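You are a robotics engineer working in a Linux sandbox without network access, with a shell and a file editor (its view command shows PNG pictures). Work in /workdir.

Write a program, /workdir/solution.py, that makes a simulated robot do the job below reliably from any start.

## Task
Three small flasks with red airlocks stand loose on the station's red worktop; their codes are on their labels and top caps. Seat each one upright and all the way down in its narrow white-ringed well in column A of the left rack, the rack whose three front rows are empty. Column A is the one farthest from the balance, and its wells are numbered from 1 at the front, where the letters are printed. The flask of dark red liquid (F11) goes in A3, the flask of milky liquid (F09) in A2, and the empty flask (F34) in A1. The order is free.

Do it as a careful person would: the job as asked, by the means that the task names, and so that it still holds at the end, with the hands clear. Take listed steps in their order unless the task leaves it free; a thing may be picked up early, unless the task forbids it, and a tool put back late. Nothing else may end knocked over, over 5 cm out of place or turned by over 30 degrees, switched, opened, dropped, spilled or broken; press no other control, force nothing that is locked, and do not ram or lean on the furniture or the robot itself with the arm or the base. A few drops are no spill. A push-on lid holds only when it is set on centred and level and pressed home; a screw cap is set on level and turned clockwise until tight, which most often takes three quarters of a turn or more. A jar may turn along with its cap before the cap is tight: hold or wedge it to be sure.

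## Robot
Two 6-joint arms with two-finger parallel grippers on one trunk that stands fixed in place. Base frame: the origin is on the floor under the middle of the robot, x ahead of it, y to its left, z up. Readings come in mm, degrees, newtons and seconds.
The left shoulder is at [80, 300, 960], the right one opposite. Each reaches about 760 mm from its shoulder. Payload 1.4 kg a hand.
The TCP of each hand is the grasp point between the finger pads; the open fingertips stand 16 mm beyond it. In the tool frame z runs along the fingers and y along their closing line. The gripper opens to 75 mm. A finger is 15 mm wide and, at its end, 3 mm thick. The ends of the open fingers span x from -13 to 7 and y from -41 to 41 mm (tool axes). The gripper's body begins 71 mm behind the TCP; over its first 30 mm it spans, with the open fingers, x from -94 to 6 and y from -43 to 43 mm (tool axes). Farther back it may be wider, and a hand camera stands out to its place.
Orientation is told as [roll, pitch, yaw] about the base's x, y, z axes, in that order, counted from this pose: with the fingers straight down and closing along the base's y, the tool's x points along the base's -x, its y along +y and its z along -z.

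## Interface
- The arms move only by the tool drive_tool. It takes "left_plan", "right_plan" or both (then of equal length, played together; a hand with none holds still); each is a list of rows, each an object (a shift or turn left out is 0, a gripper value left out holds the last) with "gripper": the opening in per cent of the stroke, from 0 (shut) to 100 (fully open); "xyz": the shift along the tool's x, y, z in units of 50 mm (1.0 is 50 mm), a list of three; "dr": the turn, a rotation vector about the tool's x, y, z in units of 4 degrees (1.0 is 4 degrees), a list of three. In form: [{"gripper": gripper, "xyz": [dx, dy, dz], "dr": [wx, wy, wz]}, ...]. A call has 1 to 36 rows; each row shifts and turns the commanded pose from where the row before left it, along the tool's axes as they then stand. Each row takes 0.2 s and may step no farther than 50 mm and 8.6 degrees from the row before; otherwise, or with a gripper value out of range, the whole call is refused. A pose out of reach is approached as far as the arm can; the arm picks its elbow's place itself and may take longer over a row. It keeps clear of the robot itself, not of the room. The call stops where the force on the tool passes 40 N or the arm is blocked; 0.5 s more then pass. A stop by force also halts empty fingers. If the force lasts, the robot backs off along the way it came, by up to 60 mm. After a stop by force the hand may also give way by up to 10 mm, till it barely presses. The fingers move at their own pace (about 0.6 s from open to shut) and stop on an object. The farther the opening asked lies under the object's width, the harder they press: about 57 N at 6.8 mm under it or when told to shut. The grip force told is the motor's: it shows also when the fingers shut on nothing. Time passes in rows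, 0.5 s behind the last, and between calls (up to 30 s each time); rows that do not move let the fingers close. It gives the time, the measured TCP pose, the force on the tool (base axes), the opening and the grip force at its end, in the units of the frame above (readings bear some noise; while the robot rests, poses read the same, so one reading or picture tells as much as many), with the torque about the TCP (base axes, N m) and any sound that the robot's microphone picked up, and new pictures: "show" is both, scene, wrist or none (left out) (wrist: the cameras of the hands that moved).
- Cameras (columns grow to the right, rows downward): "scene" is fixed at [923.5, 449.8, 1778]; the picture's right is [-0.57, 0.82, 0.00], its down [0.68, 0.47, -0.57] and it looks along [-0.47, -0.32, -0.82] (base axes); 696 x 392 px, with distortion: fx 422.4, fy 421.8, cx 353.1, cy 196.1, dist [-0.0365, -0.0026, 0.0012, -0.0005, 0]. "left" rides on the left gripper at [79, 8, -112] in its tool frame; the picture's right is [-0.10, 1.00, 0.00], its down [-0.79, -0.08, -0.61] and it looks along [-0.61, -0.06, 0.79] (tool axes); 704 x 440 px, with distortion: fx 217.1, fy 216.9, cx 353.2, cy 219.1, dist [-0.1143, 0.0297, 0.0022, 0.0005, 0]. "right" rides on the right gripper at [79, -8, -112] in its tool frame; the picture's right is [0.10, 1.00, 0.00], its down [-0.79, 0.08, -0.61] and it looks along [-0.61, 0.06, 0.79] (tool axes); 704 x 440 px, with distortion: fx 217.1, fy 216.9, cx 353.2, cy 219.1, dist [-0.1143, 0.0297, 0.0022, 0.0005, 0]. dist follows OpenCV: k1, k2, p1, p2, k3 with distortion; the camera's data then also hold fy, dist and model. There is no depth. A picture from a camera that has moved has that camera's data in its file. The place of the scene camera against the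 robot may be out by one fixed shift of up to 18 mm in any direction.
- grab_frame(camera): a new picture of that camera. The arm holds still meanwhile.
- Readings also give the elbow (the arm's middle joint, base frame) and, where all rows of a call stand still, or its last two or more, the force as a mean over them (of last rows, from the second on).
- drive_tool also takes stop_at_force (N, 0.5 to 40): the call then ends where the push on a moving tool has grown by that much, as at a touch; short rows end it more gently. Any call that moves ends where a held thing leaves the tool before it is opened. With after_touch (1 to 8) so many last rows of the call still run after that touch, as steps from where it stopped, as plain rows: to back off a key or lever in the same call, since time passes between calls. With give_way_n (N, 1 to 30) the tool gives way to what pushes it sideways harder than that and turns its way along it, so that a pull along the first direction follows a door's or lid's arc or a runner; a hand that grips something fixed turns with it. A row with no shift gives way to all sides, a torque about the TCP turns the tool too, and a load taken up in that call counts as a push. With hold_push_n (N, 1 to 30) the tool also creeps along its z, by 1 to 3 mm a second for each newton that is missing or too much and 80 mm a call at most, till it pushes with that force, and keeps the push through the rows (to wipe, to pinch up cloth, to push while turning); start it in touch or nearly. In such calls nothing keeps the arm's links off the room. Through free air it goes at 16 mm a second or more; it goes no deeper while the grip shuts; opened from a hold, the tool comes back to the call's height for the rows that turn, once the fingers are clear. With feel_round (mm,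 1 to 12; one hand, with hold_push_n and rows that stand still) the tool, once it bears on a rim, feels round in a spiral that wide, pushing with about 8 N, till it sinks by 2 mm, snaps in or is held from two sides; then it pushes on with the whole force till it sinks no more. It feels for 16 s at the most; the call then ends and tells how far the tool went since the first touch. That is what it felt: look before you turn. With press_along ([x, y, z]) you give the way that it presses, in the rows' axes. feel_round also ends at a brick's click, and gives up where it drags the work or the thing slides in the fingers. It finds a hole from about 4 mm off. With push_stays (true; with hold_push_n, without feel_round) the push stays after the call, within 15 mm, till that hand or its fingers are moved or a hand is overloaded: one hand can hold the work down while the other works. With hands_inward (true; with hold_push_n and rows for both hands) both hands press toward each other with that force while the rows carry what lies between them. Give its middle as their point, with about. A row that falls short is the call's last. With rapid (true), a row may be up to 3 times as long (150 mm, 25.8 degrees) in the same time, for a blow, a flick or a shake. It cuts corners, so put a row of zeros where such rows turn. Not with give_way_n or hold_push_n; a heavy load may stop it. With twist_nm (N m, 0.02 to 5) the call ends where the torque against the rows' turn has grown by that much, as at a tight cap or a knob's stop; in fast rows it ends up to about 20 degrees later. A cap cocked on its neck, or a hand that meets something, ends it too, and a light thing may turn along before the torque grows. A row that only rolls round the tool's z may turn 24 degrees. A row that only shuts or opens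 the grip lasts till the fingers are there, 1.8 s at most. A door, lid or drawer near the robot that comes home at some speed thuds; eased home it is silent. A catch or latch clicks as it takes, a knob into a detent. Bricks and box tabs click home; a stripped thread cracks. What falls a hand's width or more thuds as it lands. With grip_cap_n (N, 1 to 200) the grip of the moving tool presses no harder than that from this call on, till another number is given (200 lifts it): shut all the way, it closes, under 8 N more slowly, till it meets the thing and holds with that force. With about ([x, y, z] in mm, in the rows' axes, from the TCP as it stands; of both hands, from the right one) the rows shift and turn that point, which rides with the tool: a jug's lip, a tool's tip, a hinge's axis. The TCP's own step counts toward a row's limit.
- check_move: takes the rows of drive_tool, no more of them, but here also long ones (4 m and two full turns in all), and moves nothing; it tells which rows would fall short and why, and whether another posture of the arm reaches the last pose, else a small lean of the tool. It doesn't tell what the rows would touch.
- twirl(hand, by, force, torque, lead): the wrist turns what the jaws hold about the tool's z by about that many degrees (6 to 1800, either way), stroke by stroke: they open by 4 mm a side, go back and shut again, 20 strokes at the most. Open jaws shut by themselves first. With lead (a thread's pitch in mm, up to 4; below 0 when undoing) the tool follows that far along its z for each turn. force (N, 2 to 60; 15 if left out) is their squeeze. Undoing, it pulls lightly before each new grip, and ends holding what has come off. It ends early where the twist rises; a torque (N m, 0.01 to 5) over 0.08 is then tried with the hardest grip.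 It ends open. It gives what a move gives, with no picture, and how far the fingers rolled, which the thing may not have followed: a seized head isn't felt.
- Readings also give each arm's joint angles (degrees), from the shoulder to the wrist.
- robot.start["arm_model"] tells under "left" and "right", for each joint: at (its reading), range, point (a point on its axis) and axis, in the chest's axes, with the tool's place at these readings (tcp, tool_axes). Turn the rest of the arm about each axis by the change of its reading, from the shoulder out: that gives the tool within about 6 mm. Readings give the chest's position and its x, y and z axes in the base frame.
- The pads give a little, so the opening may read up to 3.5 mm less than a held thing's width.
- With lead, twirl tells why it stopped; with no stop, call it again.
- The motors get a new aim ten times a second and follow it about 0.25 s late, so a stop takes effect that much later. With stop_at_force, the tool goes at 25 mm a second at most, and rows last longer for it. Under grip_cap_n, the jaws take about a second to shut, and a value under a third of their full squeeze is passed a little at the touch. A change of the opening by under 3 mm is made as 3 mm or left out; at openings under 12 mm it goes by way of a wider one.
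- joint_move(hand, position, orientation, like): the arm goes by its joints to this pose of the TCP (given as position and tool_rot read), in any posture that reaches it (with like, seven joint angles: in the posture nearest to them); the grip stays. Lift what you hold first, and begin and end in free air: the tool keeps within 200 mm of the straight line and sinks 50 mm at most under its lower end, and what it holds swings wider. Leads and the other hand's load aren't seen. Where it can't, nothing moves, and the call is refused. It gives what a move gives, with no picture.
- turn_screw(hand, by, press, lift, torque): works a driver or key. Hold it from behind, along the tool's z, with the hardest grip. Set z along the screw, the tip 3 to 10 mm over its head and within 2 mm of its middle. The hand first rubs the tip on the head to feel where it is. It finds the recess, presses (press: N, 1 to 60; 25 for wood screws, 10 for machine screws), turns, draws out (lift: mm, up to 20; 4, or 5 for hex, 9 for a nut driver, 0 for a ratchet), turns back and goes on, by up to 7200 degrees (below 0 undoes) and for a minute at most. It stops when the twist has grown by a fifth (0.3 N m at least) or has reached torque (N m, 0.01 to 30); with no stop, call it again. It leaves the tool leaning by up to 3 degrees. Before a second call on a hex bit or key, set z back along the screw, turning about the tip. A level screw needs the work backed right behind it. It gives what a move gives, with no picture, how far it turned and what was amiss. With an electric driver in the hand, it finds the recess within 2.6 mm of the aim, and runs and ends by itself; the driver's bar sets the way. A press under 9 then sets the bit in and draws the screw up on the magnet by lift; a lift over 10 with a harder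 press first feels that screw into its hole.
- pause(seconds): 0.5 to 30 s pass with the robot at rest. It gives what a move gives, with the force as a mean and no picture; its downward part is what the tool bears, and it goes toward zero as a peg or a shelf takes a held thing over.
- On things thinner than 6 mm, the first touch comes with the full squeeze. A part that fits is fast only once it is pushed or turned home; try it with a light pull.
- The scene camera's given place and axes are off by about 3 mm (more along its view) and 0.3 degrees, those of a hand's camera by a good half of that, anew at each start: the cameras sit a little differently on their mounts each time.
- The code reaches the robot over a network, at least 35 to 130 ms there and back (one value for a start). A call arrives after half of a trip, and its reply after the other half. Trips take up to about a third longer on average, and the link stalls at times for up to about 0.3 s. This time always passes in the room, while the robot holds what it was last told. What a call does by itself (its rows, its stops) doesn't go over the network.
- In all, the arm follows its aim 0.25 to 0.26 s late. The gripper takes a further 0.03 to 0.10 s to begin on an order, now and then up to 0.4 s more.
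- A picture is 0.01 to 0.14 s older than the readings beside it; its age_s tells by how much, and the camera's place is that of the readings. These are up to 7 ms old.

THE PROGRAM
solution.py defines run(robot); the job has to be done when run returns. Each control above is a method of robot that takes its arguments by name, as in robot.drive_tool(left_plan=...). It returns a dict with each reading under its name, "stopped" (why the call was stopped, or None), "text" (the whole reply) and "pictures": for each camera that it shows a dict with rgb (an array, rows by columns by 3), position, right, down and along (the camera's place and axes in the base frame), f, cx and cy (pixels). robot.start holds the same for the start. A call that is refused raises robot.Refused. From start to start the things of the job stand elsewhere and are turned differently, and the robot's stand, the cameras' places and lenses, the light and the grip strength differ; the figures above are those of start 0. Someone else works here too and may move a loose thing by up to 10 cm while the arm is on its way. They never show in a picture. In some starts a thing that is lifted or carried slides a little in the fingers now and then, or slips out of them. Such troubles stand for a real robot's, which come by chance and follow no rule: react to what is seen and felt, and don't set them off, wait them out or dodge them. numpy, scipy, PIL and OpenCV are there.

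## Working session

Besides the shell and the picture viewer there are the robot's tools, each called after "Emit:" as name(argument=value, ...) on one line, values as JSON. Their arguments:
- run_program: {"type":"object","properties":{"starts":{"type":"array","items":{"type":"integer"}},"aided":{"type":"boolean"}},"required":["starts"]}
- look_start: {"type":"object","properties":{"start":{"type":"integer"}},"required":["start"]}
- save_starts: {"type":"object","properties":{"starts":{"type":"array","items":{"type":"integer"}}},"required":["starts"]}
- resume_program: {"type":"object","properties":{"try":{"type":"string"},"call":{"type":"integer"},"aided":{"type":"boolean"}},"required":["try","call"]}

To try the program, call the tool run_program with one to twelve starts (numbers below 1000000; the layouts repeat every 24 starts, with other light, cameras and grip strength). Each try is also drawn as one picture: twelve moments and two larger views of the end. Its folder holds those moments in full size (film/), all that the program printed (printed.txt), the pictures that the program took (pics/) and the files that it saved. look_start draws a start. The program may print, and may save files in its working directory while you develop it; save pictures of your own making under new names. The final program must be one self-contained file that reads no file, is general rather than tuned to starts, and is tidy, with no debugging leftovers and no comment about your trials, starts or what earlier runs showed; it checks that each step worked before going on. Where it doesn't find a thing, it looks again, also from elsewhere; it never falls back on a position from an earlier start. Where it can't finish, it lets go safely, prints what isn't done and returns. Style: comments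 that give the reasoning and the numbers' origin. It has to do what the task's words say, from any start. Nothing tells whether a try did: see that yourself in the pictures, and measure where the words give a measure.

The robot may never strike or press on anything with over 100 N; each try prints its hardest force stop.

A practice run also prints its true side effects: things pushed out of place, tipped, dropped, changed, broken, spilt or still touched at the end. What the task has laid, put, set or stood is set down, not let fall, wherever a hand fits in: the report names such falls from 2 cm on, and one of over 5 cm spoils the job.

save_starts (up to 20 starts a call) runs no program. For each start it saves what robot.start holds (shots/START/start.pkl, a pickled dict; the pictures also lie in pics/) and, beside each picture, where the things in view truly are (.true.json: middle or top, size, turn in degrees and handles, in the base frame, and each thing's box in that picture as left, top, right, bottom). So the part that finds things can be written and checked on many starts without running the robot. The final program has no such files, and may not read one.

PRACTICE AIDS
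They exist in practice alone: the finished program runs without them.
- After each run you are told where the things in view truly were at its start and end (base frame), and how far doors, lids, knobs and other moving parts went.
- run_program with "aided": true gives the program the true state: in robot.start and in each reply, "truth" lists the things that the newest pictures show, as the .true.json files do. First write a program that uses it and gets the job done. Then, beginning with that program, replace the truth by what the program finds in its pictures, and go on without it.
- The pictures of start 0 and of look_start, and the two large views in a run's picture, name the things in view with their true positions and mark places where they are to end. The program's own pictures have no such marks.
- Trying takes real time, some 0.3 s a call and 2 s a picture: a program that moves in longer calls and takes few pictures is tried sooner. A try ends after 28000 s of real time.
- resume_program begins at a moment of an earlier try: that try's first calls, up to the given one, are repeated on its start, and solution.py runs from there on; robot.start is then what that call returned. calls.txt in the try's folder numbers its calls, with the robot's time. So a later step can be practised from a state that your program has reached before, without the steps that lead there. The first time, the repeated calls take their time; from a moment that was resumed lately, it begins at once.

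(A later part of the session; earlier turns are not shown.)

```bash
cd /workdir; cat dev/parts/3_flasks.py dev/parts/4_plan.py
```

```text
def facing(view, feet, spots):
    """Pixels of spots (toward the camera, to the side, up) on flasks with their feet here."""
    toward = unit((view.eye - feet) * [1, 1, 0])[:, None]
    spots = np.asarray(spots, float)
    return view.project(feet[:, None] + spots[:, :1] * toward + spots[:, 1:2] * np.cross(Z, toward)
                        + spots[:, 2:] * Z)


def flask_match(view, feet, crimson):
    """From 0 to about 0.5: a crimson cap and collar with grey glass between, and less red beside."""
    def mean(*spots):
        pixels, inside = facing(view, feet, spots)
        return np.where(inside.all(1), sample(crimson, pixels).mean(1), np.nan)

    cap = mean((13, -8, 221), (16, 0, 217), (16, 0, 225), (13, 8, 221))
    collar = mean((17, -14, 153), (22, 0, 145), (22, 0, 161), (17, 14, 153))
    glass = mean((13, -5, 190), (14, 0, 180), (14, 0, 198), (13, 5, 190))
    beside = mean((0, -24, 221), (0, 24, 221), (-16, 0, 244), (0, -30, 153), (0, 30, 153))
    return np.nan_to_num(np.maximum(np.minimum(cap, collar) - 0.7 * np.maximum(glass, 0) - 0.7 * beside, 0))


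def spot_flasks(views, feet, count):
    """The best `count` of these possible places of a flask, as (foot, match in each view).

    A flask that is found uses up its pixels, so that lines of sight which cross elsewhere find
    nothing more.
    """
    maps = [view.crimson.copy() for view in views]
    found = []
    for _ in range(count):
        matches = np.array([flask_match(view, feet, image) for view, image in zip(views, maps)])
        best = np.argmax((matches ** 2).sum(0))
        found.append((feet[best], matches[:, best]))
        for view, image in zip(views, maps):
            for radius, *heights in (CAP, COLLAR):
                rim = feet[best] + (radius + 1) * level(np.arange(0, 360, 30.0))
                pixels, inside = view.project(np.concatenate([rim + h * Z for h in heights]))
                if inside.any():
                    cv2.fillConvexPoly(image, cv2.convexHull(np.int32(pixels.round())), 0.2)
        feet = feet[np.linalg.norm(feet - feet[best], axis=1) > 2 * BODY[0]]
    return found


def grid(low, high, step, height):
    xs, ys = (np.arange(a, b + 0.1, step) for a, b in zip(low, high))
    return np.array([(x, y, height) for x in xs for y in ys])


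def drum_outline(eye, radius, bottom, top):
    """Outline of an upright drum on the z axis, seen from `eye`: points, and the way inward."""
    bearing = np.degrees(np.arctan2(eye[1], eye[0]))
    graze = np.degrees(np.arccos(radius / np.hypot(*eye[:2])))
    edges = [[radius * side + height * Z, -side]
             for side in level(bearing + np.array([-graze, graze]))
             for height in np.linspace(bottom + 3, top - 3, 10)]
    # A top that is seen from above is crimson up to its far rim; an underside looks grey.
    for height, inward, rim in ((bottom, Z, 0), (top, -Z, 180 if eye[2] > top else 0)):
        edges += [[radius * side + height * Z, inward] for side in level(bearing + rim + np.linspace(-60, 60, 12))]
    return np.swapaxes(edges, 0, 1)


def measure_flask(view, pose, reach, parts):
    """Fit the outline of these crimson parts of a flask that is expected at this pose.

    It is looked for within `reach` along the pose's three axes.  Gives the pose found and how
    much more crimson the outline's inside is than its outside: about 0.4 for a true fit.
    """
    eye = carry(np.linalg.inv(pose), view.eye[None])[0]
    points, inward = np.concatenate([drum_outline(eye, *part) for part in parts], 1)
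    pixel = np.linalg.norm(points - eye, axis=1, keepdims=True) / view.focal[0]
    # The hue tells the right edges from others, but it fades before the glossy sides end.  The
    # step in colour places them; it lies a little inside, as the bright side bleeds over it.
    best, reach = np.zeros(3), np.asarray(reach, float)
    for span, step in ((reach, 1.0), (np.minimum(reach, 0.9), 0.3)):
        shifts = best + np.array(list(itertools.product(*(np.arange(-half, half + 0.01, step) for half in span))))

        def inside(image, depth):
            return sample(image, view.project(carry(pose, points + depth * pixel * inward + shifts[:, None]))[0])

        hue = (np.minimum(inside(view.crimson, 4), 0.5) - np.maximum(inside(view.crimson, -2), 0)).mean(1)
        edge = np.sqrt(np.linalg.norm(inside(view.rgb, 1.1) - inside(view.rgb, -0.5), axis=2)).mean(1)
        index = np.argmax(edge + (8 if step == 1 else 2) * hue - 0.3 * ((shifts / (reach + 0.1)) ** 2).sum(1))
        best = shifts[index]
    return pose @ rigid(best), hue[index]


def body_colour(views, foot, others):
    """A flask's lower body as (its red against its collar's, green against red), or None if hidden."""
    spots = [(27, side, up) for side in (-12, -6, 0, 6, 12) for up in (16, 26, 36, 46)]
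    colours = []
    for view in views:
        sight = view.eye - (foot + 30 * Z)
        line = foot + 30 * Z + np.outer(np.linspace(0.05, 1, 40), sight)
        pixels, inside = facing(view, foot[None], spots)
        collar, collar_inside = facing(view, foot[None], [(20, side, GRIP_HEIGHT) for side in (-8, 0, 8)])
        if inside.all() and collar_inside.all() and distances(line, others).min() > 0:
            red, green, _ = np.median(sample(view.rgb, pixels[0]), 0)
            colours.append([np.log((red + 1) / np.median(sample(view.red, collar))), green / (red + 1)])
    return np.median(colours, 0) if colours else None


# ------------------------------------------------------------------------------------- planning

CARRY_GAP = 25.0                # a foot's height over the plate before it goes down into a well
LIFT = 40.0                     # a flask goes straight up this far before it is carried off
HOVER = np.array([-45.0, 0, 105.0])     # from a grasp to where the fingers are over any cap
RETREATS = np.array([[-45.0, 0, 100.0], [-10.0, 0, 100.0]])     # ways out from a seated flask
OPEN, AJAR, SHUT = 75.0, 58.0, 43.0     # between the fingers: wide, letting go, on a collar
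SAFE_GAP = 8.0                  # twice what a settled, calibrated hand may be off
MOUTH_LEAN = 24.0               # the most at which a 58 mm body passes a 64 mm mouth
IMPOSSIBLE = 1000.0

Move = namedtuple("Move", "cost arm grasp goal heading retreat")

# Fixed things as boxes that reach down to the floor: middle (x, y), half sizes (x, y), top.
FURNITURE = np.array([
    [0, -200, 2000, 2000, TABLE_Z],
    [225, -155, 298, 325, PLATE_Z],     # the rack, with the valve and cable at its left
    [420, -150, 178, 260, 1130],        # the flasks in its back rows
    [150, -700, 260, 220, 1030],        # the balance
    [0, 1030, 2000, 500, 3000]])        # the wall to the left, which a folded arm's elbow can reach


def chain(first, last, count):
    return np.linspace(first, last, count, dtype=float)


# The elbow and the forearm as balls (x, y, z, radius) in the elbow's frame.
FOREARM_BALLS = np.r_[[(0, 0, 0, 38)], chain((-60, 0, 20, 30), (-60, 0, 245, 36), 6)]


def hand_balls(opening):
    """The hand as balls in the tool's frame, with the fingers this far apart."""
    half = opening / 2
    fingers = [chain((-3, side * (half - 3), 8, 8), (x, side * (half + 9), -58, 13), 5)
               for side in (-1, 1) for x in (-12, -62)]
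    rail = [chain((x, -22, -84, 22), (x, 22, -84, 22), 3) for x in (-16, -72)]
    motor = chain((-44, 0, -110, 34), (-44, 0, -240, 42), 5)
    camera = [chain((-5, 0, -125, 9), (60, 0, -122, 9), 5), [(84, 0, -120, 16)]]
    return np.concatenate([*fingers, *rail, motor, *camera])


def flask_balls(in_hand):
    """The body of a held flask as balls in the tool's frame; small ones make up its flat foot."""
    balls = np.r_[chain((0, 0, 29, 29), (0, 0, 95, 29), 3),
                  [(*(23 * way + 6 * Z), 6) for way in level(np.arange(0, 360, 45.0))]]
    return np.c_[carry(in_hand, balls[:, :3]), balls[:, 3]]


def distances(points, feet, widen=0.0):
    """How far each point is from the furniture, and from flasks with their feet here."""
    def beyond(aside, above):
        return (np.hypot(np.maximum(aside, 0), np.maximum(above, 0))
                + np.minimum(np.maximum(aside, above), 0))

    to_furniture, to_flasks = np.inf, np.full(points.shape[:-1], np.inf)
    for box in FURNITURE:
        aside = beyond(*np.moveaxis(np.abs(points[..., :2] - box[:2]) - box[2:4], -1, 0))
        to_furniture = np.minimum(to_furniture, beyond(aside, points[..., 2] - box[4]))
    for foot in feet:
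        aside = np.linalg.norm(points[..., :2] - foot[:2], axis=-1) - widen
        for radius, _, top in (PORT, BODY, COLLAR, CAP):
            to_flasks = np.minimum(to_flasks, beyond(aside - radius, points[..., 2] - foot[2] - top - 3))
    return np.minimum(to_furniture, to_flasks)


def clearance(poses, balls, feet, widen=0.0):
    return (distances(carry(poses, balls[:, :3]), feet, widen) - balls[:, 3]).min(-1)


def leeway(arm, stances, balls, feet):
    """In these stances: the least gap around the hand and the arm, and the degrees left to the
    nearest joint limit, which are below 0 out of reach."""
    poses = hand_pose(stances)
    joints = arm.calibration.joints(poses)
    elbows = arm.calibration.frame @ links(joints)[..., 2, :, :]
    return (np.minimum(clearance(poses, balls, feet), clearance(elbows, FOREARM_BALLS, feet)),
            np.minimum(joints - JOINT_LOW, JOINT_HIGH - joints).min(-1))


def shifted(stance, offset):
    """A stance moved by (ahead, 0, up) as the hand faces."""
    stance = np.array(stance, float)
    stance[..., :3] += offset[0] * level(stance[..., 3]) + offset[2] * Z
    return stance


def stance_cost(arm, stances, opening, feet):
    """The cost of passing through all of these stances (first axis): tight spots, strained joints."""
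    gap, margin = np.min(leeway(arm, stances, hand_balls(opening), feet), 1)
    cost = (np.maximum(30 - gap, 0) / 10) ** 2 + (np.maximum(12 - margin, 0) / 8) ** 2
    return cost + IMPOSSIBLE * ((gap < SAFE_GAP) | (margin < 0))


def carrying(arm, in_hand, foot, heading):
    """The stance that holds a flask with its foot here, and the flask's lean.

    It is upright, unless the arm reaches only with the flask's top leaning toward it.
    """
    leans = np.arange(0, 31.0)
    poses = (rigid(foot) @ spin(Z, heading))[..., None, :, :] @ spin(Y, -leans) @ np.linalg.inv(in_hand)[..., None, :, :]
    least = np.argmax(arm.calibration.joints(poses)[..., 2] > JOINT_LOW[2], -1)
    return stance_of(np.take_along_axis(poses, least[..., None, None, None], -3)[..., 0, :, :]), leans[least]


def plan_move(arm, foot, goal, others):
    """The best way to take the flask at `foot` and bring it to `goal`, past the other flasks.

    The hand's pitch on the flask is chosen once; its heading is free at either end.  Steep pitches
    show more of the rack to the camera but reach less far, and from 40 degrees on the gripper's
    slides touch the vent cap.
    """
    pitches, turns = np.meshgrid(np.arange(5, 31, 5.0), np.arange(-50, 51, 5.0), indexing="ij")

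    def headings(place):
        outward = place - arm.calibration.origin[:3, 3]
        return np.degrees(np.arctan2(outward[1], outward[0])) + turns

    grasps = np.dstack([foot + GRIP_HEIGHT * Z + 0 * turns[..., None], headings(foot), pitches])
    path = [shifted(grasps, offset) for offset in (*chain(0 * HOVER, HOVER, 4), LIFT * Z)]
    take = stance_cost(arm, path, OPEN, others) + (turns / 30) ** 2
    in_hand = spin(Y, -90 - pitches) @ rigid(-GRIP_HEIGHT * Z)
    rise = PLATE_Z + CARRY_GAP - goal[2] if goal[2] > TABLE_Z else LIFT
    (above, first_lean), (ends, last_lean) = (carrying(arm, in_hand, goal + up * Z, headings(goal)) for up in (rise, 0))
    lower = stance_cost(arm, chain(above, ends, 4), SHUT, others)
    leave = [stance_cost(arm, [shifted(ends, offset) for offset in chain(0 * way, way, 5)], AJAR, others)
             for way in RETREATS]
    put = (np.maximum(lower, np.min(leave, 0)) + (turns / 30) ** 2 + first_lean / 2
           + IMPOSSIBLE * (last_lean > (MOUTH_LEAN if goal[2] > WELL_FLOOR_Z else 2)))
    costs = take.min(1) + put.min(1) + ((30 - pitches[:, 0]) / 12) ** 2
    best = np.argmin(costs)
    end = best, np.argmin(put[best])
    return Move(costs[best], arm, grasps[best, np.argmin(take[best])], goal, ends[end][3],
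                RETREATS[np.argmin([cost[end] for cost in leave])])


def plan_route(arm, goal, balls, feet, keep_pitch):
    """Stances that lead to the goal: the cheapest way through a net of random stances, which is
    drawn anew a few times around the best way so far."""
    route = np.array([arm.stance, goal])
    loose = [foot for foot in feet if foot[2] < TABLE_Z + 10]
    # The ends are given; the way between may be as tight as they are.
    end_gap, end_margin = np.min(leeway(arm, route, balls, feet), 1)
    least_gap, least_margin = min(SAFE_GAP + 4, end_gap - 2), min(0, end_margin - 1)

    def judge(stances):
        """The cost of a millimetre's way at these stances, and by how much they are not free."""
        gaps, margins = leeway(arm, stances, balls, feet)
        # A loose flask may be shifted meanwhile, so it is better to pass over than beside it.
        wary = clearance(hand_pose(stances), balls, loose, widen=80)
        return (1 + (np.maximum(45 - gaps, 0) / 8) ** 2 + np.clip(15 - wary, 0, 40) / 20
                + (np.maximum(8 - margins, 0) / 4) ** 2,
                np.maximum(least_gap - gaps, 0) + np.maximum(least_margin - margins, 0))

    spread = np.array([90, 90, 70, 20, 0 if keep_pitch else 10])
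    for attempt in range(1, 6):
        for scale in (1 + attempt / 3, 0.8, 0.4):
            nodes = RANDOM.choice(route, 200) + RANDOM.normal(size=(200, 5)) * spread * scale * RANDOM.uniform(size=(200, 1))
            nodes[:, 2] = np.maximum(nodes[:, 2], min(route[0, 2], goal[2]))
            nodes = np.r_[route, nodes[judge(nodes)[1] == 0][:22]]
            legs = np.triu_indices(len(nodes), 1)
            strain, faults = judge(np.linspace(*nodes[legs,], 16))
            lengths = np.linalg.norm(np.subtract(*nodes[legs,]) * [1, 1, 1, 3, 3], axis=1)
            costs = np.zeros((len(nodes), len(nodes)))
            costs[legs] = 60 + strain.mean(0) * lengths + 1000 * faults.sum(0)      # 60 for a corner
            _, onward = dijkstra(costs, directed=False, indices=len(route) - 1, return_predecessors=True)
            way = [0]
            while onward[way[-1]] >= 0:
                way.append(onward[way[-1]])
            route = nodes[way]
        if not judge(np.linspace(route[:-1], route[1:], 31))[1].any():
            return route[1:]
    raise Trouble("no free way for the hand")


def shows(tools, mount, feet, heights, others):
    """For each hand pose and foot: how well the camera would show a flask there between these
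    heights (0 to 1), and from which bearing."""
    eyes = (tools @ mount)[:, None, :3, 3]
    sights = [feet + height * Z - eyes for height in heights]
    quality = np.clip(2 - np.linalg.norm(sights[0], axis=2) / 350, 0, 1)    # too small beyond 0.7 m
    for sight in sights:
        # Slopes against the tool's z: the fingertips are at -0.56, the picture ends at 0.17.
        down, aside, ahead = np.moveaxis(sight @ tools[:, :3, :3], -1, 0)
        quality *= (down > -0.52 * ahead) & (down < 0.1 * ahead) & (np.abs(aside) < 0.7 * ahead)
    if others:
        line = eyes + np.multiply.outer(np.linspace(0, 0.9, 14), 0.8 * sights[0] + 0.2 * sights[1])
        quality *= distances(line, others).min(0) > 4
    return quality, np.degrees(np.arctan2(sights[0][..., 1], sights[0][..., 0]))


def plan_look(arm, wishes, views, feet):
    """A stance over the flasks' tops from which to see what is wished for and not yet seen.

    Each wish is (weight, feet, heights, the feet of flasks that may be in the way).
    """
    stances = arm.post(*RANDOM.uniform((130, -65, 1135, 22, -75), (520, 25, 1230, 58, 65), (3000, 5)).T)
    balls = hand_balls(OPEN)
    gaps, margins = leeway(arm, stances, balls, feet)
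    lowest = (carry(hand_pose(stances), balls[:, :3])[..., 2] - balls[:, 3]).min(1)
    stances = stances[(gaps > 25) & (margins > 1) & (lowest > TABLE_Z + CAP[2] + 25)]
    tools = np.array([*(view.tool for view in views), *hand_pose(stances)])
    gains = -np.linalg.norm((stances - arm.stance) * [1, 1, 1, 3, 3], axis=1) / 3000
    for weight, *wish in wishes:
        quality, bearing = shows(tools, arm.mount, *wish)
        alike = np.exp(-((bearing[len(views):] - bearing[:len(views), None]) / 30) ** 2)
        news = np.prod(1 - (0.7 + 0.25 * alike) * (quality[:len(views), None] > 0), 0)
        gain = (quality[len(views):] * news).sum(1)
        gains += weight * gain / (gain.max() + 1e-9)
    return stances[np.argmax(gains)]
```

```bash
cd /workdir; cat dev/parts/5_arm.py
```

```text
# -------------------------------------------------------------------------------------- driving

STILL = {"xyz": [0, 0, 0]}


class Arm:
    """Drives one arm to true poses.

    Each joint acts like a spring with friction: it gives way under a load and comes to rest short
    of its command.  Both are allowed for in the command, and a running trim takes up the rest.
    A joint at rest sticks and then jumps, so tiny corrections only add noise: the arm is placed
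    by moves of some centimetres, which end within about 2 mm.
    """
    COMPLIANCE = np.array([0.65, 0.65, 1.0, 6.0, 6.0, 6.0])     # degrees per N m, from the sag
    SLACK = np.array([0.15, 0.55, 0.5, 0.5, 0.27, 0.25])        # the lag of a sliding joint
    JUMP = np.array([0.15, 0.3, 0.35, 0.35, 0.25, 0.25])        # half of a stuck joint's least step

    def __init__(self, robot, side):
        self.robot, self.side, self.reply = robot, side, robot.start
        self.calibration = Calibration(rigid(ARM_ORIGIN[side]))
        self.aim = self.joints
        self.command = forward(self.aim)
        self.trim = np.zeros(6)
        self.mount = View(self.reply["pictures"][side], self.read_pose).mount
        self.load = 0.0         # the weight that the hand bears, in newtons

    @property
    def read_pose(self):
        turn = Rotation.from_euler("xyz", self.reply[self.side + "_tool_rot"], degrees=True)
        return rigid(self.reply[self.side + "_position"], turn.as_matrix()) @ spin(Y, 180.0)

    @property
    def joints(self):
        """Worked out from the pose, which places the tool more finely than the joints' readings."""
        return inverse(np.linalg.inv(rigid(ARM_ORIGIN[self.side])) @ self.read_pose)

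    @property
    def pose(self):
        return self.calibration.pose(self.joints, self.load)

    @property
    def stance(self):
        """Where the hand is meant to be."""
        return stance_of(self.calibration.pose(self.aim, self.load))

    @property
    def width(self):
        return self.reply[self.side + "_width"]

    def post(self, reach, swing, height, pitch, turn=0):
        """A stance given in readings from the arm's first axis, the hand turned from straight out."""
        stance = np.stack(np.broadcast_arrays(reach, 0, height - ARM_ORIGIN[self.side][2], turn, pitch), -1)
        return stance_of(self.calibration.pose(inverse(spin(Z, swing) @ hand_pose(stance))))

    def needed(self, slack=0.0):
        """The command that brings the joints to their aims."""
        sag = self.load * self.COMPLIANCE * levers(self.aim)
        return forward(np.clip(self.aim + self.trim + slack - sag, *JOINT_RANGE))

    def rows_to(self, command):
        step, rows = between(self.command, command), []
        pieces = int(max(np.linalg.norm(step[:3]) / 48, np.linalg.norm(step[3:]) / 8)) + 1
        for piece in range(pieces):     # a row may go 50 mm and turn 8.6 degrees
            row = between(self.command, command) / (pieces - piece)
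            rows.append({"xyz": (row[:3] / 50).tolist(), "dr": (row[3:] / 4).tolist()})
            self.command = self.command @ twist(row)
        return rows

    def send(self, rows, show="none"):
        for first in range(0, len(rows), 36):
            self.reply = self.robot.drive_tool(**{self.side + "_plan": rows[first:first + 36]}, show=show)
            reason = self.reply["stopped"] or "out of reach" in self.reply["text"] and "out of reach"
            if reason:
                self.anchor()
                raise Trouble(f"the {self.side} arm stopped: {reason}")

    def anchor(self):
        """After a stop the command is unknown; a move by the joints to where the hand is sets it."""
        self.aim = self.joints
        self.command = self.needed()
        pose = rigid(ARM_ORIGIN[self.side]) @ self.command @ spin(Y, 180.0)
        turn = Rotation.from_matrix(pose[:3, :3]).as_euler("xyz", degrees=True)
        try:
            self.reply = self.robot.joint_move(hand=self.side, position=pose[:3, 3].tolist(),
                                               orientation=turn.tolist(),
                                               like=list(self.reply[self.side + "_joint angles"]))
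        except self.robot.Refused:
            self.command = forward(self.joints)     # a stop leaves the command about here

    def move(self, *stances, step=28.0, load=None):
        """Go through these stances in straight lines, about `step` mm a row, easing in and out.

        A new load is taken up over the first four rows.
        """
        corners = np.array([self.stance, *stances])
        lengths = np.linalg.norm(np.diff(corners, axis=0) * [1, 1, 1, 5, 5], axis=1) + 1e-6
        marks = np.r_[0, np.cumsum(lengths)] / lengths.sum()
        times = np.linspace(0, 1, max(int(lengths.sum() / step) + 3, 5))[1:]
        times -= 0.6 * np.sin(2 * np.pi * times) / (2 * np.pi)
        path = np.stack([np.interp(times, marks, column) for column in corners.T], 1)
        loads = np.interp(np.arange(len(path)), [-1, 3], [self.load, self.load if load is None else load])
        rows, way, last = [], np.zeros(6), self.joints
        for self.aim, self.load in zip(self.calibration.joints(hand_pose(path), loads[:, None]), loads):
            sliding = np.abs(self.aim - last) > self.JUMP
            way, last = np.where(sliding, np.sign(self.aim - last), way), np.where(sliding, self.aim, last)
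            rows += self.rows_to(self.needed(way * self.SLACK))
        self.send(rows)

    def rest(self):
        """Come to rest in free air, and learn from how far the joints then are from their aims.

        The slack is taken off the command: the robot takes a loaded hand that rests 60 mm under
        its command for blocked.
        """
        for _ in range(8):              # near full stretch the elbow creeps on for seconds
            before = self.joints
            self.send(self.rows_to(self.needed()))
            if np.abs(self.joints - before).max() < 0.3:
                break
        self.trim = np.clip(self.trim + 0.4 * (self.aim - self.joints), -2, 2)

    def grip(self, opening):
        self.send([{"gripper": 100 * opening / OPEN}, STILL])

    def picture(self):
        self.send([STILL], show="wrist")
        return View(self.reply["pictures"][self.side], self.read_pose)

    def look(self):
        """A picture with its true pose; where it shows the rack, it adds to the calibration."""
        view = self.picture()
        view.tool = self.pose
        sighting = sight_rack(view, self.calibration.doubt(self.joints, self.load))
        if sighting:
            self.calibration.learn(self.joints, self.load, *sighting[:2])
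        view.tool = self.pose
        return view

    def calibrate(self, posts):
        """Find the rack from one of these posts and take up its frame."""
        for post in posts:
            self.move(self.post(*post))
            self.rest()
            sighting = find_rack(self.picture())
            if sighting:
                true, read = sighting[0], self.read_pose
                turn = spin(Z, stance_of(true)[3] - stance_of(read)[3])
                shift = rigid((true - turn @ read)[:3, 3] * [1, 1, 0])
                self.calibration = Calibration(shift @ turn @ rigid(ARM_ORIGIN[self.side]))
                self.calibration.learn(self.joints, 0.0, *sighting[:2])
                return
        raise Trouble(f"the {self.side} hand does not find the rack")
```

```bash
cd /workdir; cat dev/parts/6_job.py
```

```text
# -------------------------------------------------------------------------------------- the job

# Posts, as Arm.post takes them, high enough to pass over any flask.
PARK = (260, 0, 1200, 48)
RACK_POSTS = {"left": [PARK, (400, 0, 1200, 40), (300, 20, 1200, 45, -15), (400, -20, 1200, 40, 20)],
              "right": [(490, 38, 1210, 30), (520, 25, 1190, 26), (440, 45, 1220, 33, -10)]}
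CLEAR_Z = 1180.0                # from this height on, the whole hand is over the caps

# What body_colour gives for each flask, and how much that varies with the light.
COLOURS = {"F11": (-0.55, 0.35), "F09": (0.52, 0.75), "F34": (0.5, 0.49)}
COLOUR_SPREAD = np.array([0.2, 0.06])
CAPS = {"F11": (16.1, 206.5, 228.0), "F09": (16.1, 211.5, 233.0), "F34": (16.1, 205.5, 227.0)}
WEIGHTS = {"F11": 3.3, "F09": 3.3, "F34": 1.7}      # newtons, from the arm's sag
ENTRY = 22.0                    # a foot is aimed this far into a well; on the plate it then bears 4 N
SLIDE = 40.0                    # how far a flask is from the floor when it leans in a well's mouth
SEATED = 6.0                    # a flask on its floor is measured up to 2 mm high, one on a port 20 mm
SEEN = 0.15                     # measure_flask's hue is over 0.2 on a flask and near 0 beside it
DETOUR = 6.0                    # the cost of handling a flask once more
SPARE_SPOTS = grid((-280, -340), (-130, 60), 50, TABLE_Z)   # well inside the worktop's edges


def seat(code):
    return well(ROWS[code]) + WELL_FLOOR_Z * Z


class Job:
    def __init__(self, robot):
        self.left, self.right = Arm(robot, "left"), Arm(robot, "right")
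        self.arm = self.left    # the arm at work; the other one is parked
        self.loose = {}         # the feet of the flasks on the worktop, by code
        self.seated = {}        # and of those in their wells
        self.done = set()       # the codes of those that were seen all the way down
        self.held = None        # the code of the flask in the hand,
        self.in_hand = None     # its pose in the tool's frame
        self.way_back = None    # and the move that would stand it back where it was

    def feet(self, but=None):
        return [foot for code, foot in {**self.loose, **self.seated}.items() if code != but]

    # Getting about

    def start(self):
        """Raise both hands, which start beside the worktop, over the flasks; find the rack."""
        for arm in (self.right, self.left):
            arm.move(shifted(arm.stance, 110 * Z))
            outward = arm.stance[:2] - ARM_ORIGIN[arm.side][:2]
            arm.move(arm.post(PARK[0], np.degrees(np.arctan2(outward[1], outward[0])), *PARK[2:]))
        self.left.calibrate(RACK_POSTS["left"])
        # The calibration has to be best where the arm reaches out over column A.
        toward = carry(np.linalg.inv(self.left.calibration.frame), well(2)[None])[0]
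        for reach, height, pitch in ((430, 1170, 40), (530, 1145, 30)):
            self.travel(self.left.post(reach, np.degrees(np.arctan2(toward[1], toward[0])), height, pitch))
            self.left.look()
        across = np.subtract(ARM_ORIGIN["right"], ARM_ORIGIN["left"])
        self.right.calibration = Calibration(self.left.calibration.frame @ rigid(across))

    def travel(self, goal):
        balls = np.r_[hand_balls(SHUT), flask_balls(self.in_hand)] if self.held else hand_balls(OPEN)
        self.arm.move(*plan_route(self.arm, goal, balls, self.feet(self.held), bool(self.held)))
        self.arm.rest()

    def use(self, arm):
        if arm is not self.arm:
            self.travel(self.arm.post(*PARK))
            self.arm = arm
            if not arm.calibration.sightings:
                arm.calibrate(RACK_POSTS[arm.side])

    # Finding and choosing

    def survey(self):
        """Find and name the flasks that are still loose, looking from new places until it is sure."""
        def misfit(code, foot, colour):
            moved = code in self.loose and np.linalg.norm(foot - self.loose[code]) > 25
            return 3 * moved + (0 if colour is None else np.linalg.norm((colour - COLOURS[code]) / COLOUR_SPREAD))

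        def others(foot):
            return [other for other in feet if other is not foot] + list(self.seated.values())

        self.use(self.left)
        codes = [code for code in ROWS if code not in self.seated]
        tops, body = (COLLAR[1], CAP[2]), (-10, COLLAR[2])
        feet = unsure = list(self.loose.values())
        views, unnamed = [], []
        for _ in range(12):
            wishes = [(3, grid(*WORKTOP, 45, TABLE_Z), tops, [])] * (len(feet) < len(codes))
            wishes += [(1, foot[None], tops, others(foot)) for foot in unsure]
            wishes += [(1, foot[None], body, others(foot)) for foot in unnamed]
            self.travel(plan_look(self.left, wishes, views, self.feet()))
            views.append(self.left.look())
            found = [(foot, matches) for foot, matches in spot_flasks(views, grid(*WORKTOP, 4, TABLE_Z), len(codes))
                     if (matches ** 2).sum() > 0.16]        # clutter gives 0.12 at most
            feet = [foot for foot, _ in found]
            # One view alone leaves a flask's distance open by a centimetre.
            unsure = [foot for foot, matches in found if (matches > 0.3).sum() < 2 and len(views) < 6]
            colours = [body_colour(views, foot, others(foot)) for foot in feet]
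            ranking = sorted((sum(map(misfit, names, feet, colours)), names)
                             for names in itertools.permutations(codes, len(feet)))
            named = len(ranking) == 1 or ranking[1][0] - ranking[0][0] > 2.5
            unnamed = [] if named else [foot for foot, colour in zip(feet, colours) if colour is None] or feet
            if len(feet) == len(codes) and named and not unsure:
                break
        self.loose = dict(zip(ranking[0][1], feet))
        if not named:
            raise Trouble("the loose flasks cannot be told apart")

    def spare_spots(self, code):
        return [spot for spot in SPARE_SPOTS
                if all(np.linalg.norm(spot - foot) > 130 for foot in self.feet(code))]

    def plan(self, code, goal):
        """The next flask to move so that this one gets to its goal, and the move; or None.

        If it is too far for the left arm or hemmed in, it or its neighbour is first stood elsewhere.
        """
        def seating(loose):
            others = [foot for other, foot in {**loose, **self.seated}.items() if other != code]
            return plan_move(self.left, loose[code], goal, others)

        move = seating(self.loose)
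        best = move.cost, code, move
        for arm, moved in [(self.right, code)] + [(self.left, other) for other in self.loose]:
            for spot in self.spare_spots(moved):
                if best[0] < DETOUR + 2:
                    break
                cost = DETOUR + np.linalg.norm(spot - self.loose[moved]) / 300 + seating({**self.loose, moved: spot}).cost
                if cost < best[0]:
                    move = plan_move(arm, self.loose[moved], spot, self.feet(moved))
                    best = min(best, (cost + move.cost, moved, move), key=lambda option: option[0])
        return best[1:] if best[0] < IMPOSSIBLE else None

    # Taking and holding

    def grasp(self, code, foot, heading, pitch):
        """Come down on the collar of the flask at `foot`, looking on the way, and shut the fingers.

        Gives where the foot was found.
        """
        def stance(share):
            return shifted(np.r_[foot + GRIP_HEIGHT * Z, heading, pitch], share * HOVER)

        def measure(view, reach, parts):
            pose, hue = measure_flask(view, rigid(foot) @ spin(Z, heading), reach, parts)
            if hue < SEEN:
                raise Trouble(f"{code} is not where it was")
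            return pose[:3, 3]

        arm = self.arm
        self.travel(stance(1))
        view = arm.look()
        (foot, match), = spot_flasks([view], grid(foot[:2] - 24, foot[:2] + 24, 2, foot[2]), 1)
        if match[0] < 0.25:
            raise Trouble(f"{code} is not where it was")
        foot = measure(view, (22, 4, 2), (CAPS[code], COLLAR))
        arm.move(stance(0.5), step=15)
        arm.rest()
        foot = measure(arm.look(), (8, 6, 3), (CAPS[code], COLLAR))
        for tolerance in (3.5, 3.5, 4.5, 5.5):
            arm.move(stance(0), step=12)
            arm.rest()
            foot = measure(arm.look(), (5, 6, 4), (COLLAR,))
            if np.abs((arm.pose[:3, 3] - stance(0)[:3]) @ spin(Z, heading)[:3, :3]).max() < tolerance:
                break
            arm.move(stance(0.3), step=12)
        else:
            raise Trouble(f"the hand does not settle at {code}")
        arm.grip(SHUT + 8)          # in two steps, so that the fingers do not knock the flask
        arm.grip(0)
        if abs(arm.width - SHUT) > 3:
            arm.grip(OPEN)
            raise Trouble(f"the fingers have not shut on the collar of {code}")
        # The fingers bring the flask to their middle and set it square to their closing line.
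        collar = carry(np.linalg.inv(arm.pose), foot[None] + GRIP_HEIGHT * Z)[0]
        self.in_hand = rigid(collar * [1, 0, 1]) @ spin(Y, -90 - stance_of(arm.pose)[4]) @ rigid(-GRIP_HEIGHT * Z)
        self.held = code
        return foot

    def check_hold(self):
        """See that the flask is still held, and follow it if it has slid in the fingers."""
        view = self.arm.look()
        if self.arm.width < 15:     # narrower than any part of a flask
            code, self.held = self.held, None
            raise Trouble(f"{code} has slipped out of the hand")
        for reach in (12, 50):
            pose, hue = measure_flask(view, view.tool @ self.in_hand, (0, 2, reach), (COLLAR,))
            if hue > SEEN:
                self.in_hand = np.linalg.inv(view.tool) @ pose
                return

    def holding(self, foot, heading):
        return carrying(self.arm, self.in_hand, foot, heading)[0]

    @property
    def foot(self):
        return (self.arm.pose @ self.in_hand)[:3, 3]

    @property
    def over_rack(self):
        return (np.abs(self.foot[:2] - FURNITURE[1, :2]) < FURNITURE[1, 2:4]).all()

    def lift(self):
        """Raise the held flask clear of the worktop or the rack.

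        The wrist gives way under a pull, which jams a flask in its well unless it is led outward.
        """
        lead, height = (5, PLATE_Z + CARRY_GAP) if self.over_rack else (0, TABLE_Z + LIFT)
        rise = max(height - (hand_pose(self.arm.stance) @ self.in_hand)[2, 3], 0)
        self.arm.move(shifted(self.arm.stance, (lead, 0, rise)), step=8, load=WEIGHTS[self.held])
        self.check_hold()

    # Putting

    def enter(self, mouth, heading):
        """Lower the foot into the mouth of a well; tells whether it went in."""
        with contextlib.suppress(Trouble):  # the sag may be taken for a block; the foot's height tells
            self.arm.move(self.holding(mouth + 8 * Z, heading), self.holding(mouth - ENTRY * Z, heading), step=7)
        for radius in (3, 5):       # a foot that has caught on the ring's chamfer is stirred in
            if not PLATE_Z - ENTRY / 2 < self.foot[2] < PLATE_Z - 1:
                break
            circle = radius * level(heading + np.arange(180, 541, 45.0)) - ENTRY * Z
            self.arm.move(*[self.holding(mouth + offset, heading) for offset in circle], step=3)
        return self.foot[2] < PLATE_Z - ENTRY / 2

    def lower(self, foot, heading):
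        """Lower the flask to stand here and hand its weight over; gives how far above it stays."""
        self.arm.move(self.holding(foot - 4 * Z, heading), step=7)
        self.arm.move(self.arm.stance, load=0.0)
        self.check_hold()
        return self.foot[2] - foot[2]

    def find_mouth(self, move):
        """Carry the flask to its well and get its foot in.

        A foot that is pressed on the rim slides away from the arm, so it is aimed a little short.
        A well takes it from about 6 mm off; the further tries lie around the first at that distance.
        """
        ahead, aside = level(move.heading), level(move.heading + 90)
        mouth = np.r_[move.goal[:2], PLATE_Z]
        self.travel(self.holding(mouth - 3 * ahead + CARRY_GAP * Z, move.heading))
        for back, left in ((3, 0), (8, 0), (5, 6), (5, -6), (-3, 0), (14, 0)):
            self.check_hold()
            spot = mouth - back * ahead + left * aside
            if self.enter(spot, move.heading):
                return
            self.arm.move(self.holding(spot + CARRY_GAP * Z, move.heading), step=10)
            self.arm.rest()
        raise Trouble(f"{self.held} does not go into its well")

    def bed(self, move):
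        """Lower the flask to the floor of its well.

        Its side port may come down on a neighbour's; a turn takes it past.
        """
        for turn in (0, 15, -15, 30, -30):
            foot, heading = move.goal - 2 * level(move.heading), move.heading + turn
            gap, margin = leeway(self.arm, self.holding(foot, heading), hand_balls(AJAR), self.feet(self.held))
            if (turn == 0 or gap > SAFE_GAP and margin > 0) and self.lower(foot, heading) < SEATED:
                return
        raise Trouble(f"{self.held} sticks in its well")

    def release(self, way_out):
        """Open only a little while the fingers are beside the flask, and draw back."""
        self.held = None
        self.arm.grip(AJAR)
        self.arm.move(shifted(self.arm.stance, way_out), step=12)
        self.arm.grip(OPEN)
        self.arm.rest()

    def set_down(self, move):
        """Stand the held flask on the worktop; the next survey checks on it."""
        self.travel(self.holding(move.goal + LIFT * Z, move.heading))
        self.check_hold()
        if self.lower(move.goal, move.heading) > 2 * SEATED:
            raise Trouble(f"{self.held} does not reach the worktop")
        self.loose[self.held] = move.goal
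        self.release(move.retreat)

    def inspect(self, code):
        """Where the foot of a flask is that stands upright in its well, or None if it is not seen so."""
        views = []
        for _ in range(4):
            if views:
                wish = 1, seat(code)[None], (COLLAR[1], CAP[2]), self.feet(code)
                self.travel(plan_look(self.arm, [wish], views, self.feet()))
            views.append(self.arm.look())
            pose, hue = measure_flask(views[-1], rigid(seat(code) + 10 * Z), (5, 5, 16), (CAPS[code], COLLAR))
            if hue > SEEN:
                return pose[:3, 3]
        return None

    def insert(self, code, move):
        """Seat the held flask; if it then is seen to stand too high, take it again and go on."""
        self.find_mouth(move)
        for again in range(3):
            if again:
                self.grasp(code, self.seated[code], move.heading, move.grasp[4])
            self.bed(move)
            self.loose.pop(code, None)
            self.seated[code] = seat(code)
            self.release(move.retreat)
            foot = self.inspect(code)
            if foot is None:
                raise Trouble(f"{code} is not seen upright in its well")
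            self.seated[code] = foot
            if foot[2] < WELL_FLOOR_Z + SEATED:
                self.done.add(code)
                return

    # The whole

    def step(self, code):
        """Move one flask on the way to seating this one; tells whether there was a move to make."""
        self.survey()
        # Where the hand cannot follow a flask to the floor of its well, it leans the flask into
        # the mouth, from where the flask rights itself and slides home.
        plan = code in self.loose and (self.plan(code, seat(code)) or self.plan(code, seat(code) + SLIDE * Z))
        if not plan:
            print(f"{code} is not found, or it or its well is out of reach")
            return False
        moved, move = plan
        self.use(move.arm)
        foot = self.grasp(moved, self.loose[moved], *move.grasp[3:])
        self.way_back = move._replace(goal=foot, heading=move.grasp[3], retreat=HOVER)
        self.lift()
        if move.goal[2] == TABLE_Z:
            self.set_down(move)
        else:
            self.insert(code, move)
        return True

    def recover(self):
        """Stand a held flask back where it came from, and raise the hand over the flasks."""
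        if self.held:
            self.seated.pop(self.held, None)
            self.lift()
            self.set_down(self.way_back)
        rise = CLEAR_Z - self.arm.stance[2]
        if rise > 0:
            self.arm.move(shifted(self.arm.stance, HOVER * min(rise / HOVER[2], 1)), step=12)
        self.arm.grip(OPEN)

    def work(self):
        self.start()
        # From the back to the front, so that no seated flask is in the way of the next one.
        troubled = False
        for code in sorted(ROWS, key=ROWS.get, reverse=True):
            for _ in range(7):
                try:
                    if troubled:
                        self.recover()
                    troubled = False
                    if code in self.seated or not self.step(code):
                        break
                except Trouble as trouble:
                    print(trouble)
                    troubled = True
        if troubled:
            self.recover()
        self.travel(self.arm.post(*PARK))

    def let_go(self):
        """The last resort with a flask in the hand: lower it till something bears it, and leave it."""
        with contextlib.suppress(Trouble):
            self.lower(np.r_[self.foot[:2], WELL_FLOOR_Z if self.over_rack else TABLE_Z], self.arm.stance[3])
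        with contextlib.suppress(Trouble):
            self.release(HOVER)


def run(robot):
    job = Job(robot)
    try:
        job.work()
    except Trouble as trouble:
        print(trouble)
    if job.held:
        job.let_go()
    for code, row in ROWS.items():
        print(f"{code} is seated in A{row + 1}" if code in job.done else f"NOT DONE: {code} in A{row + 1}")
```

```bash
cd /workdir; for f in 20 21 22 23; do echo "--- t$f"; cat dev/t$f.py; done; ls runs | tail -30
```

```text
--- t20
from t10 import *
arm=A('left',23); T=truefl(23); print(T, arm.calibration.origin[:3,3])
for code in ('F11','F09'):
  w=well(ROWS[code]); o=w-arm.calibration.origin[:3,3]; h=np.degrees(np.arctan2(o[1],o[0])); print(code,np.hypot(*o[:2]),h)
  for gp in (0,5,10,15,20):
    ih=spin(Y,-90-gp)@rigid(-GRIP_HEIGHT*Z); out=[]
    for lean in ((15,20,25,30,35) if code=='F11' else (0,5,10,15,20)):
        txt=f'L{lean}:'
        for dz in (22,-15):
            s=stance_of(rigid(w+(PLATE_Z+dz)*Z)@spin(Z,h)@spin(Y,-lean)@np.linalg.inv(ih))
            q=arm.calibration.joints(hand_pose(s)); g,m=leeway(arm,s,hand_balls(SHUT),[] if code=='F11' else [well(2)+WELL_FLOOR_Z*Z])
            txt+=f' b{q[2]-ELBOW_KINK:.0f} g{g:.0f}'
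        out.append(txt)
    print(' gp',gp,' | '.join(out))
--- t21
from t10 import *
import pickle
L=pickle.load(open(f'../runs/{sys.argv[1]}/log.pkl','rb')); e=L[int(sys.argv[2])]
arm=A('left',23); arm.calibration=Calibration(e['origin']); arm.calibration.values=e['values']; print(e['values'].reshape(5,6), arm.calibration.frame[:3,3])
for code in ('F11',):
  w=well(ROWS[code]); o=w-arm.calibration.origin[:3,3]; h=np.degrees(np.arctan2(o[1],o[0])); print(code,np.hypot(*o[:2]),h)
  for gp in (5,10,15,20,25):
    ih=spin(Y,-90-gp)@rigid(-GRIP_HEIGHT*Z); txt=''
    for dz in (25,-16.5):
        s,lean=carrying(arm,ih,w+(PLATE_Z+dz)*Z,h); txt+=f' lean {lean} {s.round()} {np.round(leeway(arm,s,hand_balls(SHUT),[]))}'
    print(gp,txt,[np.round(leeway(arm,shifted(s,r),hand_balls(AJAR),[])) for r in RETREATS])
--- t22
from t10 import *
import pickle,glob
for run in sys.argv[1:]:
    L=pickle.load(open(f'../runs/{run}/log.pkl','rb')); l=int(run.split('start')[1])%24
    true=A('left',l).calibration.origin[:3,3]; last=None; out=[]
    for i,e in enumerate(L):
        if e['side']!='left': continue
        if last is None or np.abs(e['values']-last).max()>1e-9:
            last=e['values']; c=Calibration(e['origin']); c.values=last; out.append(f"{i}:{(c.frame[:3,3]-true).round().astype(int)}".replace(' ',',').replace(',,',','))
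    print(run,*out[1:]); print(last.reshape(5,6)[1:4].round(1).tolist())
--- t23
from t10 import *
import pickle,glob
for run in sys.argv[1:]:
    L=pickle.load(open(f'../runs/{run}/log.pkl','rb')); l=int(run.split('start')[1])%24
    O=A('left',l).calibration.origin; print(run)
    for i,e in enumerate(L):
        if e['side']=='left' and e['ih'] is not None and e.get('true'):
            F=e['pose']@e['ih']; f,ax,tl=min(e['true'],key=lambda x:np.linalg.norm(x[0]-F[:3,3]))
            read=O@forward(e['q']); tcp=f+GRIP_HEIGHT*ax-(F[:3,3]+GRIP_HEIGHT*F[:3,2]-e['pose'][:3,3]); h=stance_of(read)[3]; H=spin(Z,h)[:3,:3].T
            print(i+1,'q',e['q'].round(),'load',e['load'],'true-read',H@(tcp-read[:3,3]),'true-model',H@(tcp-e['pose'][:3,3]),'pitch model-read %.1f'%(stance_of(e['pose'])[4]-stance_of(read)[4]),'tilt true-model',np.degrees(H@(ax-F[:3,2]))[:2])
018_start17
018_start18
019_start1000
019_start1001
019_start1002
019_start1003
019_start1004
019_start1005
020_start1006
020_start1008
020_start1009
020_start1010
020_start1011
020_start1012
021_start1010
022_start1010
023_start1010
023_start1012
023_start1013
023_start1014
024_start1015
024_start1016
024_start1017
024_start1018
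024_start1019
024_start1020
024_start1021
024_start1022
025_start23
026_start23
```

```bash
cd /workdir; diff dev/parts_v3/4_plan.py dev/parts/4_plan.py; diff dev/parts_v3/6_job.py dev/parts/6_job.py; cat dev/d.sh; cat dev/ev.py
```

```text
9a10
> MOUTH_LEAN = 24.0               # the most at which a 58 mm body passes a 64 mm mouth
38c39
<     camera = [chain((-5, 0, -125, 9), (60, 0, -122, 9), 5), [(84, 0, -120, 24)]]
---
>     camera = [chain((-5, 0, -125, 9), (60, 0, -122, 9), 5), [(84, 0, -120, 16)]]
93a95,105
> def carrying(arm, in_hand, foot, heading):
>     """The stance that holds a flask with its foot here, and the flask's lean.
> 
>     It is upright, unless the arm reaches only with the flask's top leaning toward it.
>     """
>     leans = np.arange(0, 31.0)
>     poses = (rigid(foot) @ spin(Z, heading))[..., None, :, :] @ spin(Y, -leans) @ np.linalg.inv(in_hand)[..., None, :, :]
>     least = np.argmax(arm.calibration.joints(poses)[..., 2] > JOINT_LOW[2], -1)
>     return stance_of(np.take_along_axis(poses, least[..., None, None, None], -3)[..., 0, :, :]), leans[least]
> 
> 
95c107
<     """The best way to take the flask at `foot` and stand it at `goal`, past the other flasks.
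---
>     """The best way to take the flask at `foot` and bring it to `goal`, past the other flasks.
97,99c109,111
<     The flask stays upright, so the hand keeps one pitch throughout; its heading is free at either
<     end.  Steep pitches show more of the rack to the camera but reach less far.  Gives the cost,
<     the stance of the grasp, the heading at the goal and the way out from there.
---
>     The hand's pitch on the flask is chosen once; its heading is free at either end.  Steep pitches
>     show more of the rack to the camera but reach less far, and from 40 degrees on the gripper's
>     slides touch the vent cap.
101c113
<     pitches, turns = np.meshgrid(np.arange(0, 31, 5.0), np.arange(-50, 51, 5.0), indexing="ij")
---
>     pitches, turns = np.meshgrid(np.arange(5, 31, 5.0), np.arange(-50, 51, 5.0), indexing="ij")
103c115
<     def options(place):
---
>     def headings(place):
105,106c117
<         headings = np.degrees(np.arctan2(outward[1], outward[0])) + turns
<         return np.dstack([place + GRIP_HEIGHT * Z + 0 * turns[..., None], headings, pitches])
---
>         return np.degrees(np.arctan2(outward[1], outward[0])) + turns
108c119
<     grasps, ends = options(foot), options(goal)
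---
>     grasps = np.dstack([foot + GRIP_HEIGHT * Z + 0 * turns[..., None], headings(foot), pitches])
110a122
>     in_hand = spin(Y, -90 - pitches) @ rigid(-GRIP_HEIGHT * Z)
112c124,125
<     lower = stance_cost(arm, [shifted(ends, up * Z) for up in chain(0, rise, 4)], SHUT, others)
---
>     (above, first_lean), (ends, last_lean) = (carrying(arm, in_hand, goal + up * Z, headings(goal)) for up in (rise, 0))
>     lower = stance_cost(arm, chain(above, ends, 4), SHUT, others)
115c128,129
<     put = np.maximum(lower, np.min(leave, 0)) + (turns / 30) ** 2
---
>     put = (np.maximum(lower, np.min(leave, 0)) + (turns / 30) ** 2 + first_lean / 2
>            + IMPOSSIBLE * (last_lean > (MOUTH_LEAN if goal[2] > WELL_FLOOR_Z else 2)))
15a16
> SLIDE = 40.0                    # how far a flask is from the floor when it leans in a well's mouth
111,112c112,113
<     def plan(self, code):
<         """The next flask to move so that this one gets into its well, and the move.
---
>     def plan(self, code, goal):
>         """The next flask to move so that this one gets to its goal, and the move; or None.
118c119
<             return plan_move(self.left, loose[code], seat(code), others)
---
>             return plan_move(self.left, loose[code], goal, others)
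130c131
<         return best[1:] if best[0] < IMPOSSIBLE else (code, None)
---
>         return best[1:] if best[0] < IMPOSSIBLE else None
191,192c192
<         """The stance that holds the flask upright with its foot here."""
<         return stance_of(rigid(foot) @ spin(Z, heading) @ np.linalg.inv(self.in_hand))
---
>         return carrying(self.arm, self.in_hand, foot, heading)[0]
300c300
<             self.seated[code] = move.goal
---
>             self.seated[code] = seat(code)
315,316c315,318
<         moved, move = self.plan(code) if code in self.loose else (code, None)
<         if move is None:
---
>         # Where the hand cannot follow a flask to the floor of its well, it leans the flask into
>         # the mouth, from where the flask rights itself and slides home.
>         plan = code in self.loose and (self.plan(code, seat(code)) or self.plan(code, seat(code) + SLIDE * Z))
>         if not plan:
318a321
>         moved, move = plan
#!/bin/bash
# d.sh run from to : compact debug view
awk -v a=$2 -v b=$3 '/^ *[0-9]+ [lr] t/{n=$1} n>=a&&n<=b' /workdir/runs/$1/dbg.txt | grep -v plan_route | sed -e 's/  */ /g' -e 's/\[ /[/g' -e 's/ \]/]/g' -e 's/ trim \[[^]]*\]//' -e 's/ sd \[[^]]*\]//' | cut -c1-${4:-200}
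"""ev.py glob : summary of notable events per run"""
import glob,re,sys,numpy as np
for f in sorted(sum((glob.glob(f'/workdir/runs/{g}/dbg.txt') for g in sys.argv[1:]),[])):
    last='';ev=[];ent=0;stir=0;looks=0;n=0;sh=[];z=[];plan=[];tries=0;lowz=[]
    for l in open(f):
        m=re.match(r' *(\d+) [lr] t\d+ (\S+) n(\d+) at \[([^]]*)\]',l)
        if m:
            n=m.group(1); last=m.group(2)
            if last.endswith('enter'): ent+=1
            if last.endswith('survey'): looks+=1
            if last.endswith('find_mouth/check_hold'): lowz.append(round(float(m.group(4).split()[2])-949.5))
            if 'SOUND' in l: ev.append(f'{n}:'+l[l.index('SOUND'):].strip()[:80])
        if '  STOP the' in l: ev.append(f'{n}:STOP')
        if 'PLAN' in l: plan.append(l.split()[1]+l.split("'")[1][0] if "'" in l else l.split()[1]+'-')
        if 'measure_flask' in l:
            v=[float(x) for x in re.findall(r'-?\d+\.\d*',l)]; sh.append(v[-1])
            if 'check_hold' in last and abs(v[5])>2.5: ev.append(f'{n}:slide{v[5]}')
            if 'inspect' in last: z.append(v[2])
            if last.endswith('grasp'): tries+=1
    print(f.split('/')[3],'looks',looks,'grasplooks',tries,'enter',ent,'gap',lowz,'minhue',min(sh,default=0),'z',z,*plan,*ev)
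```

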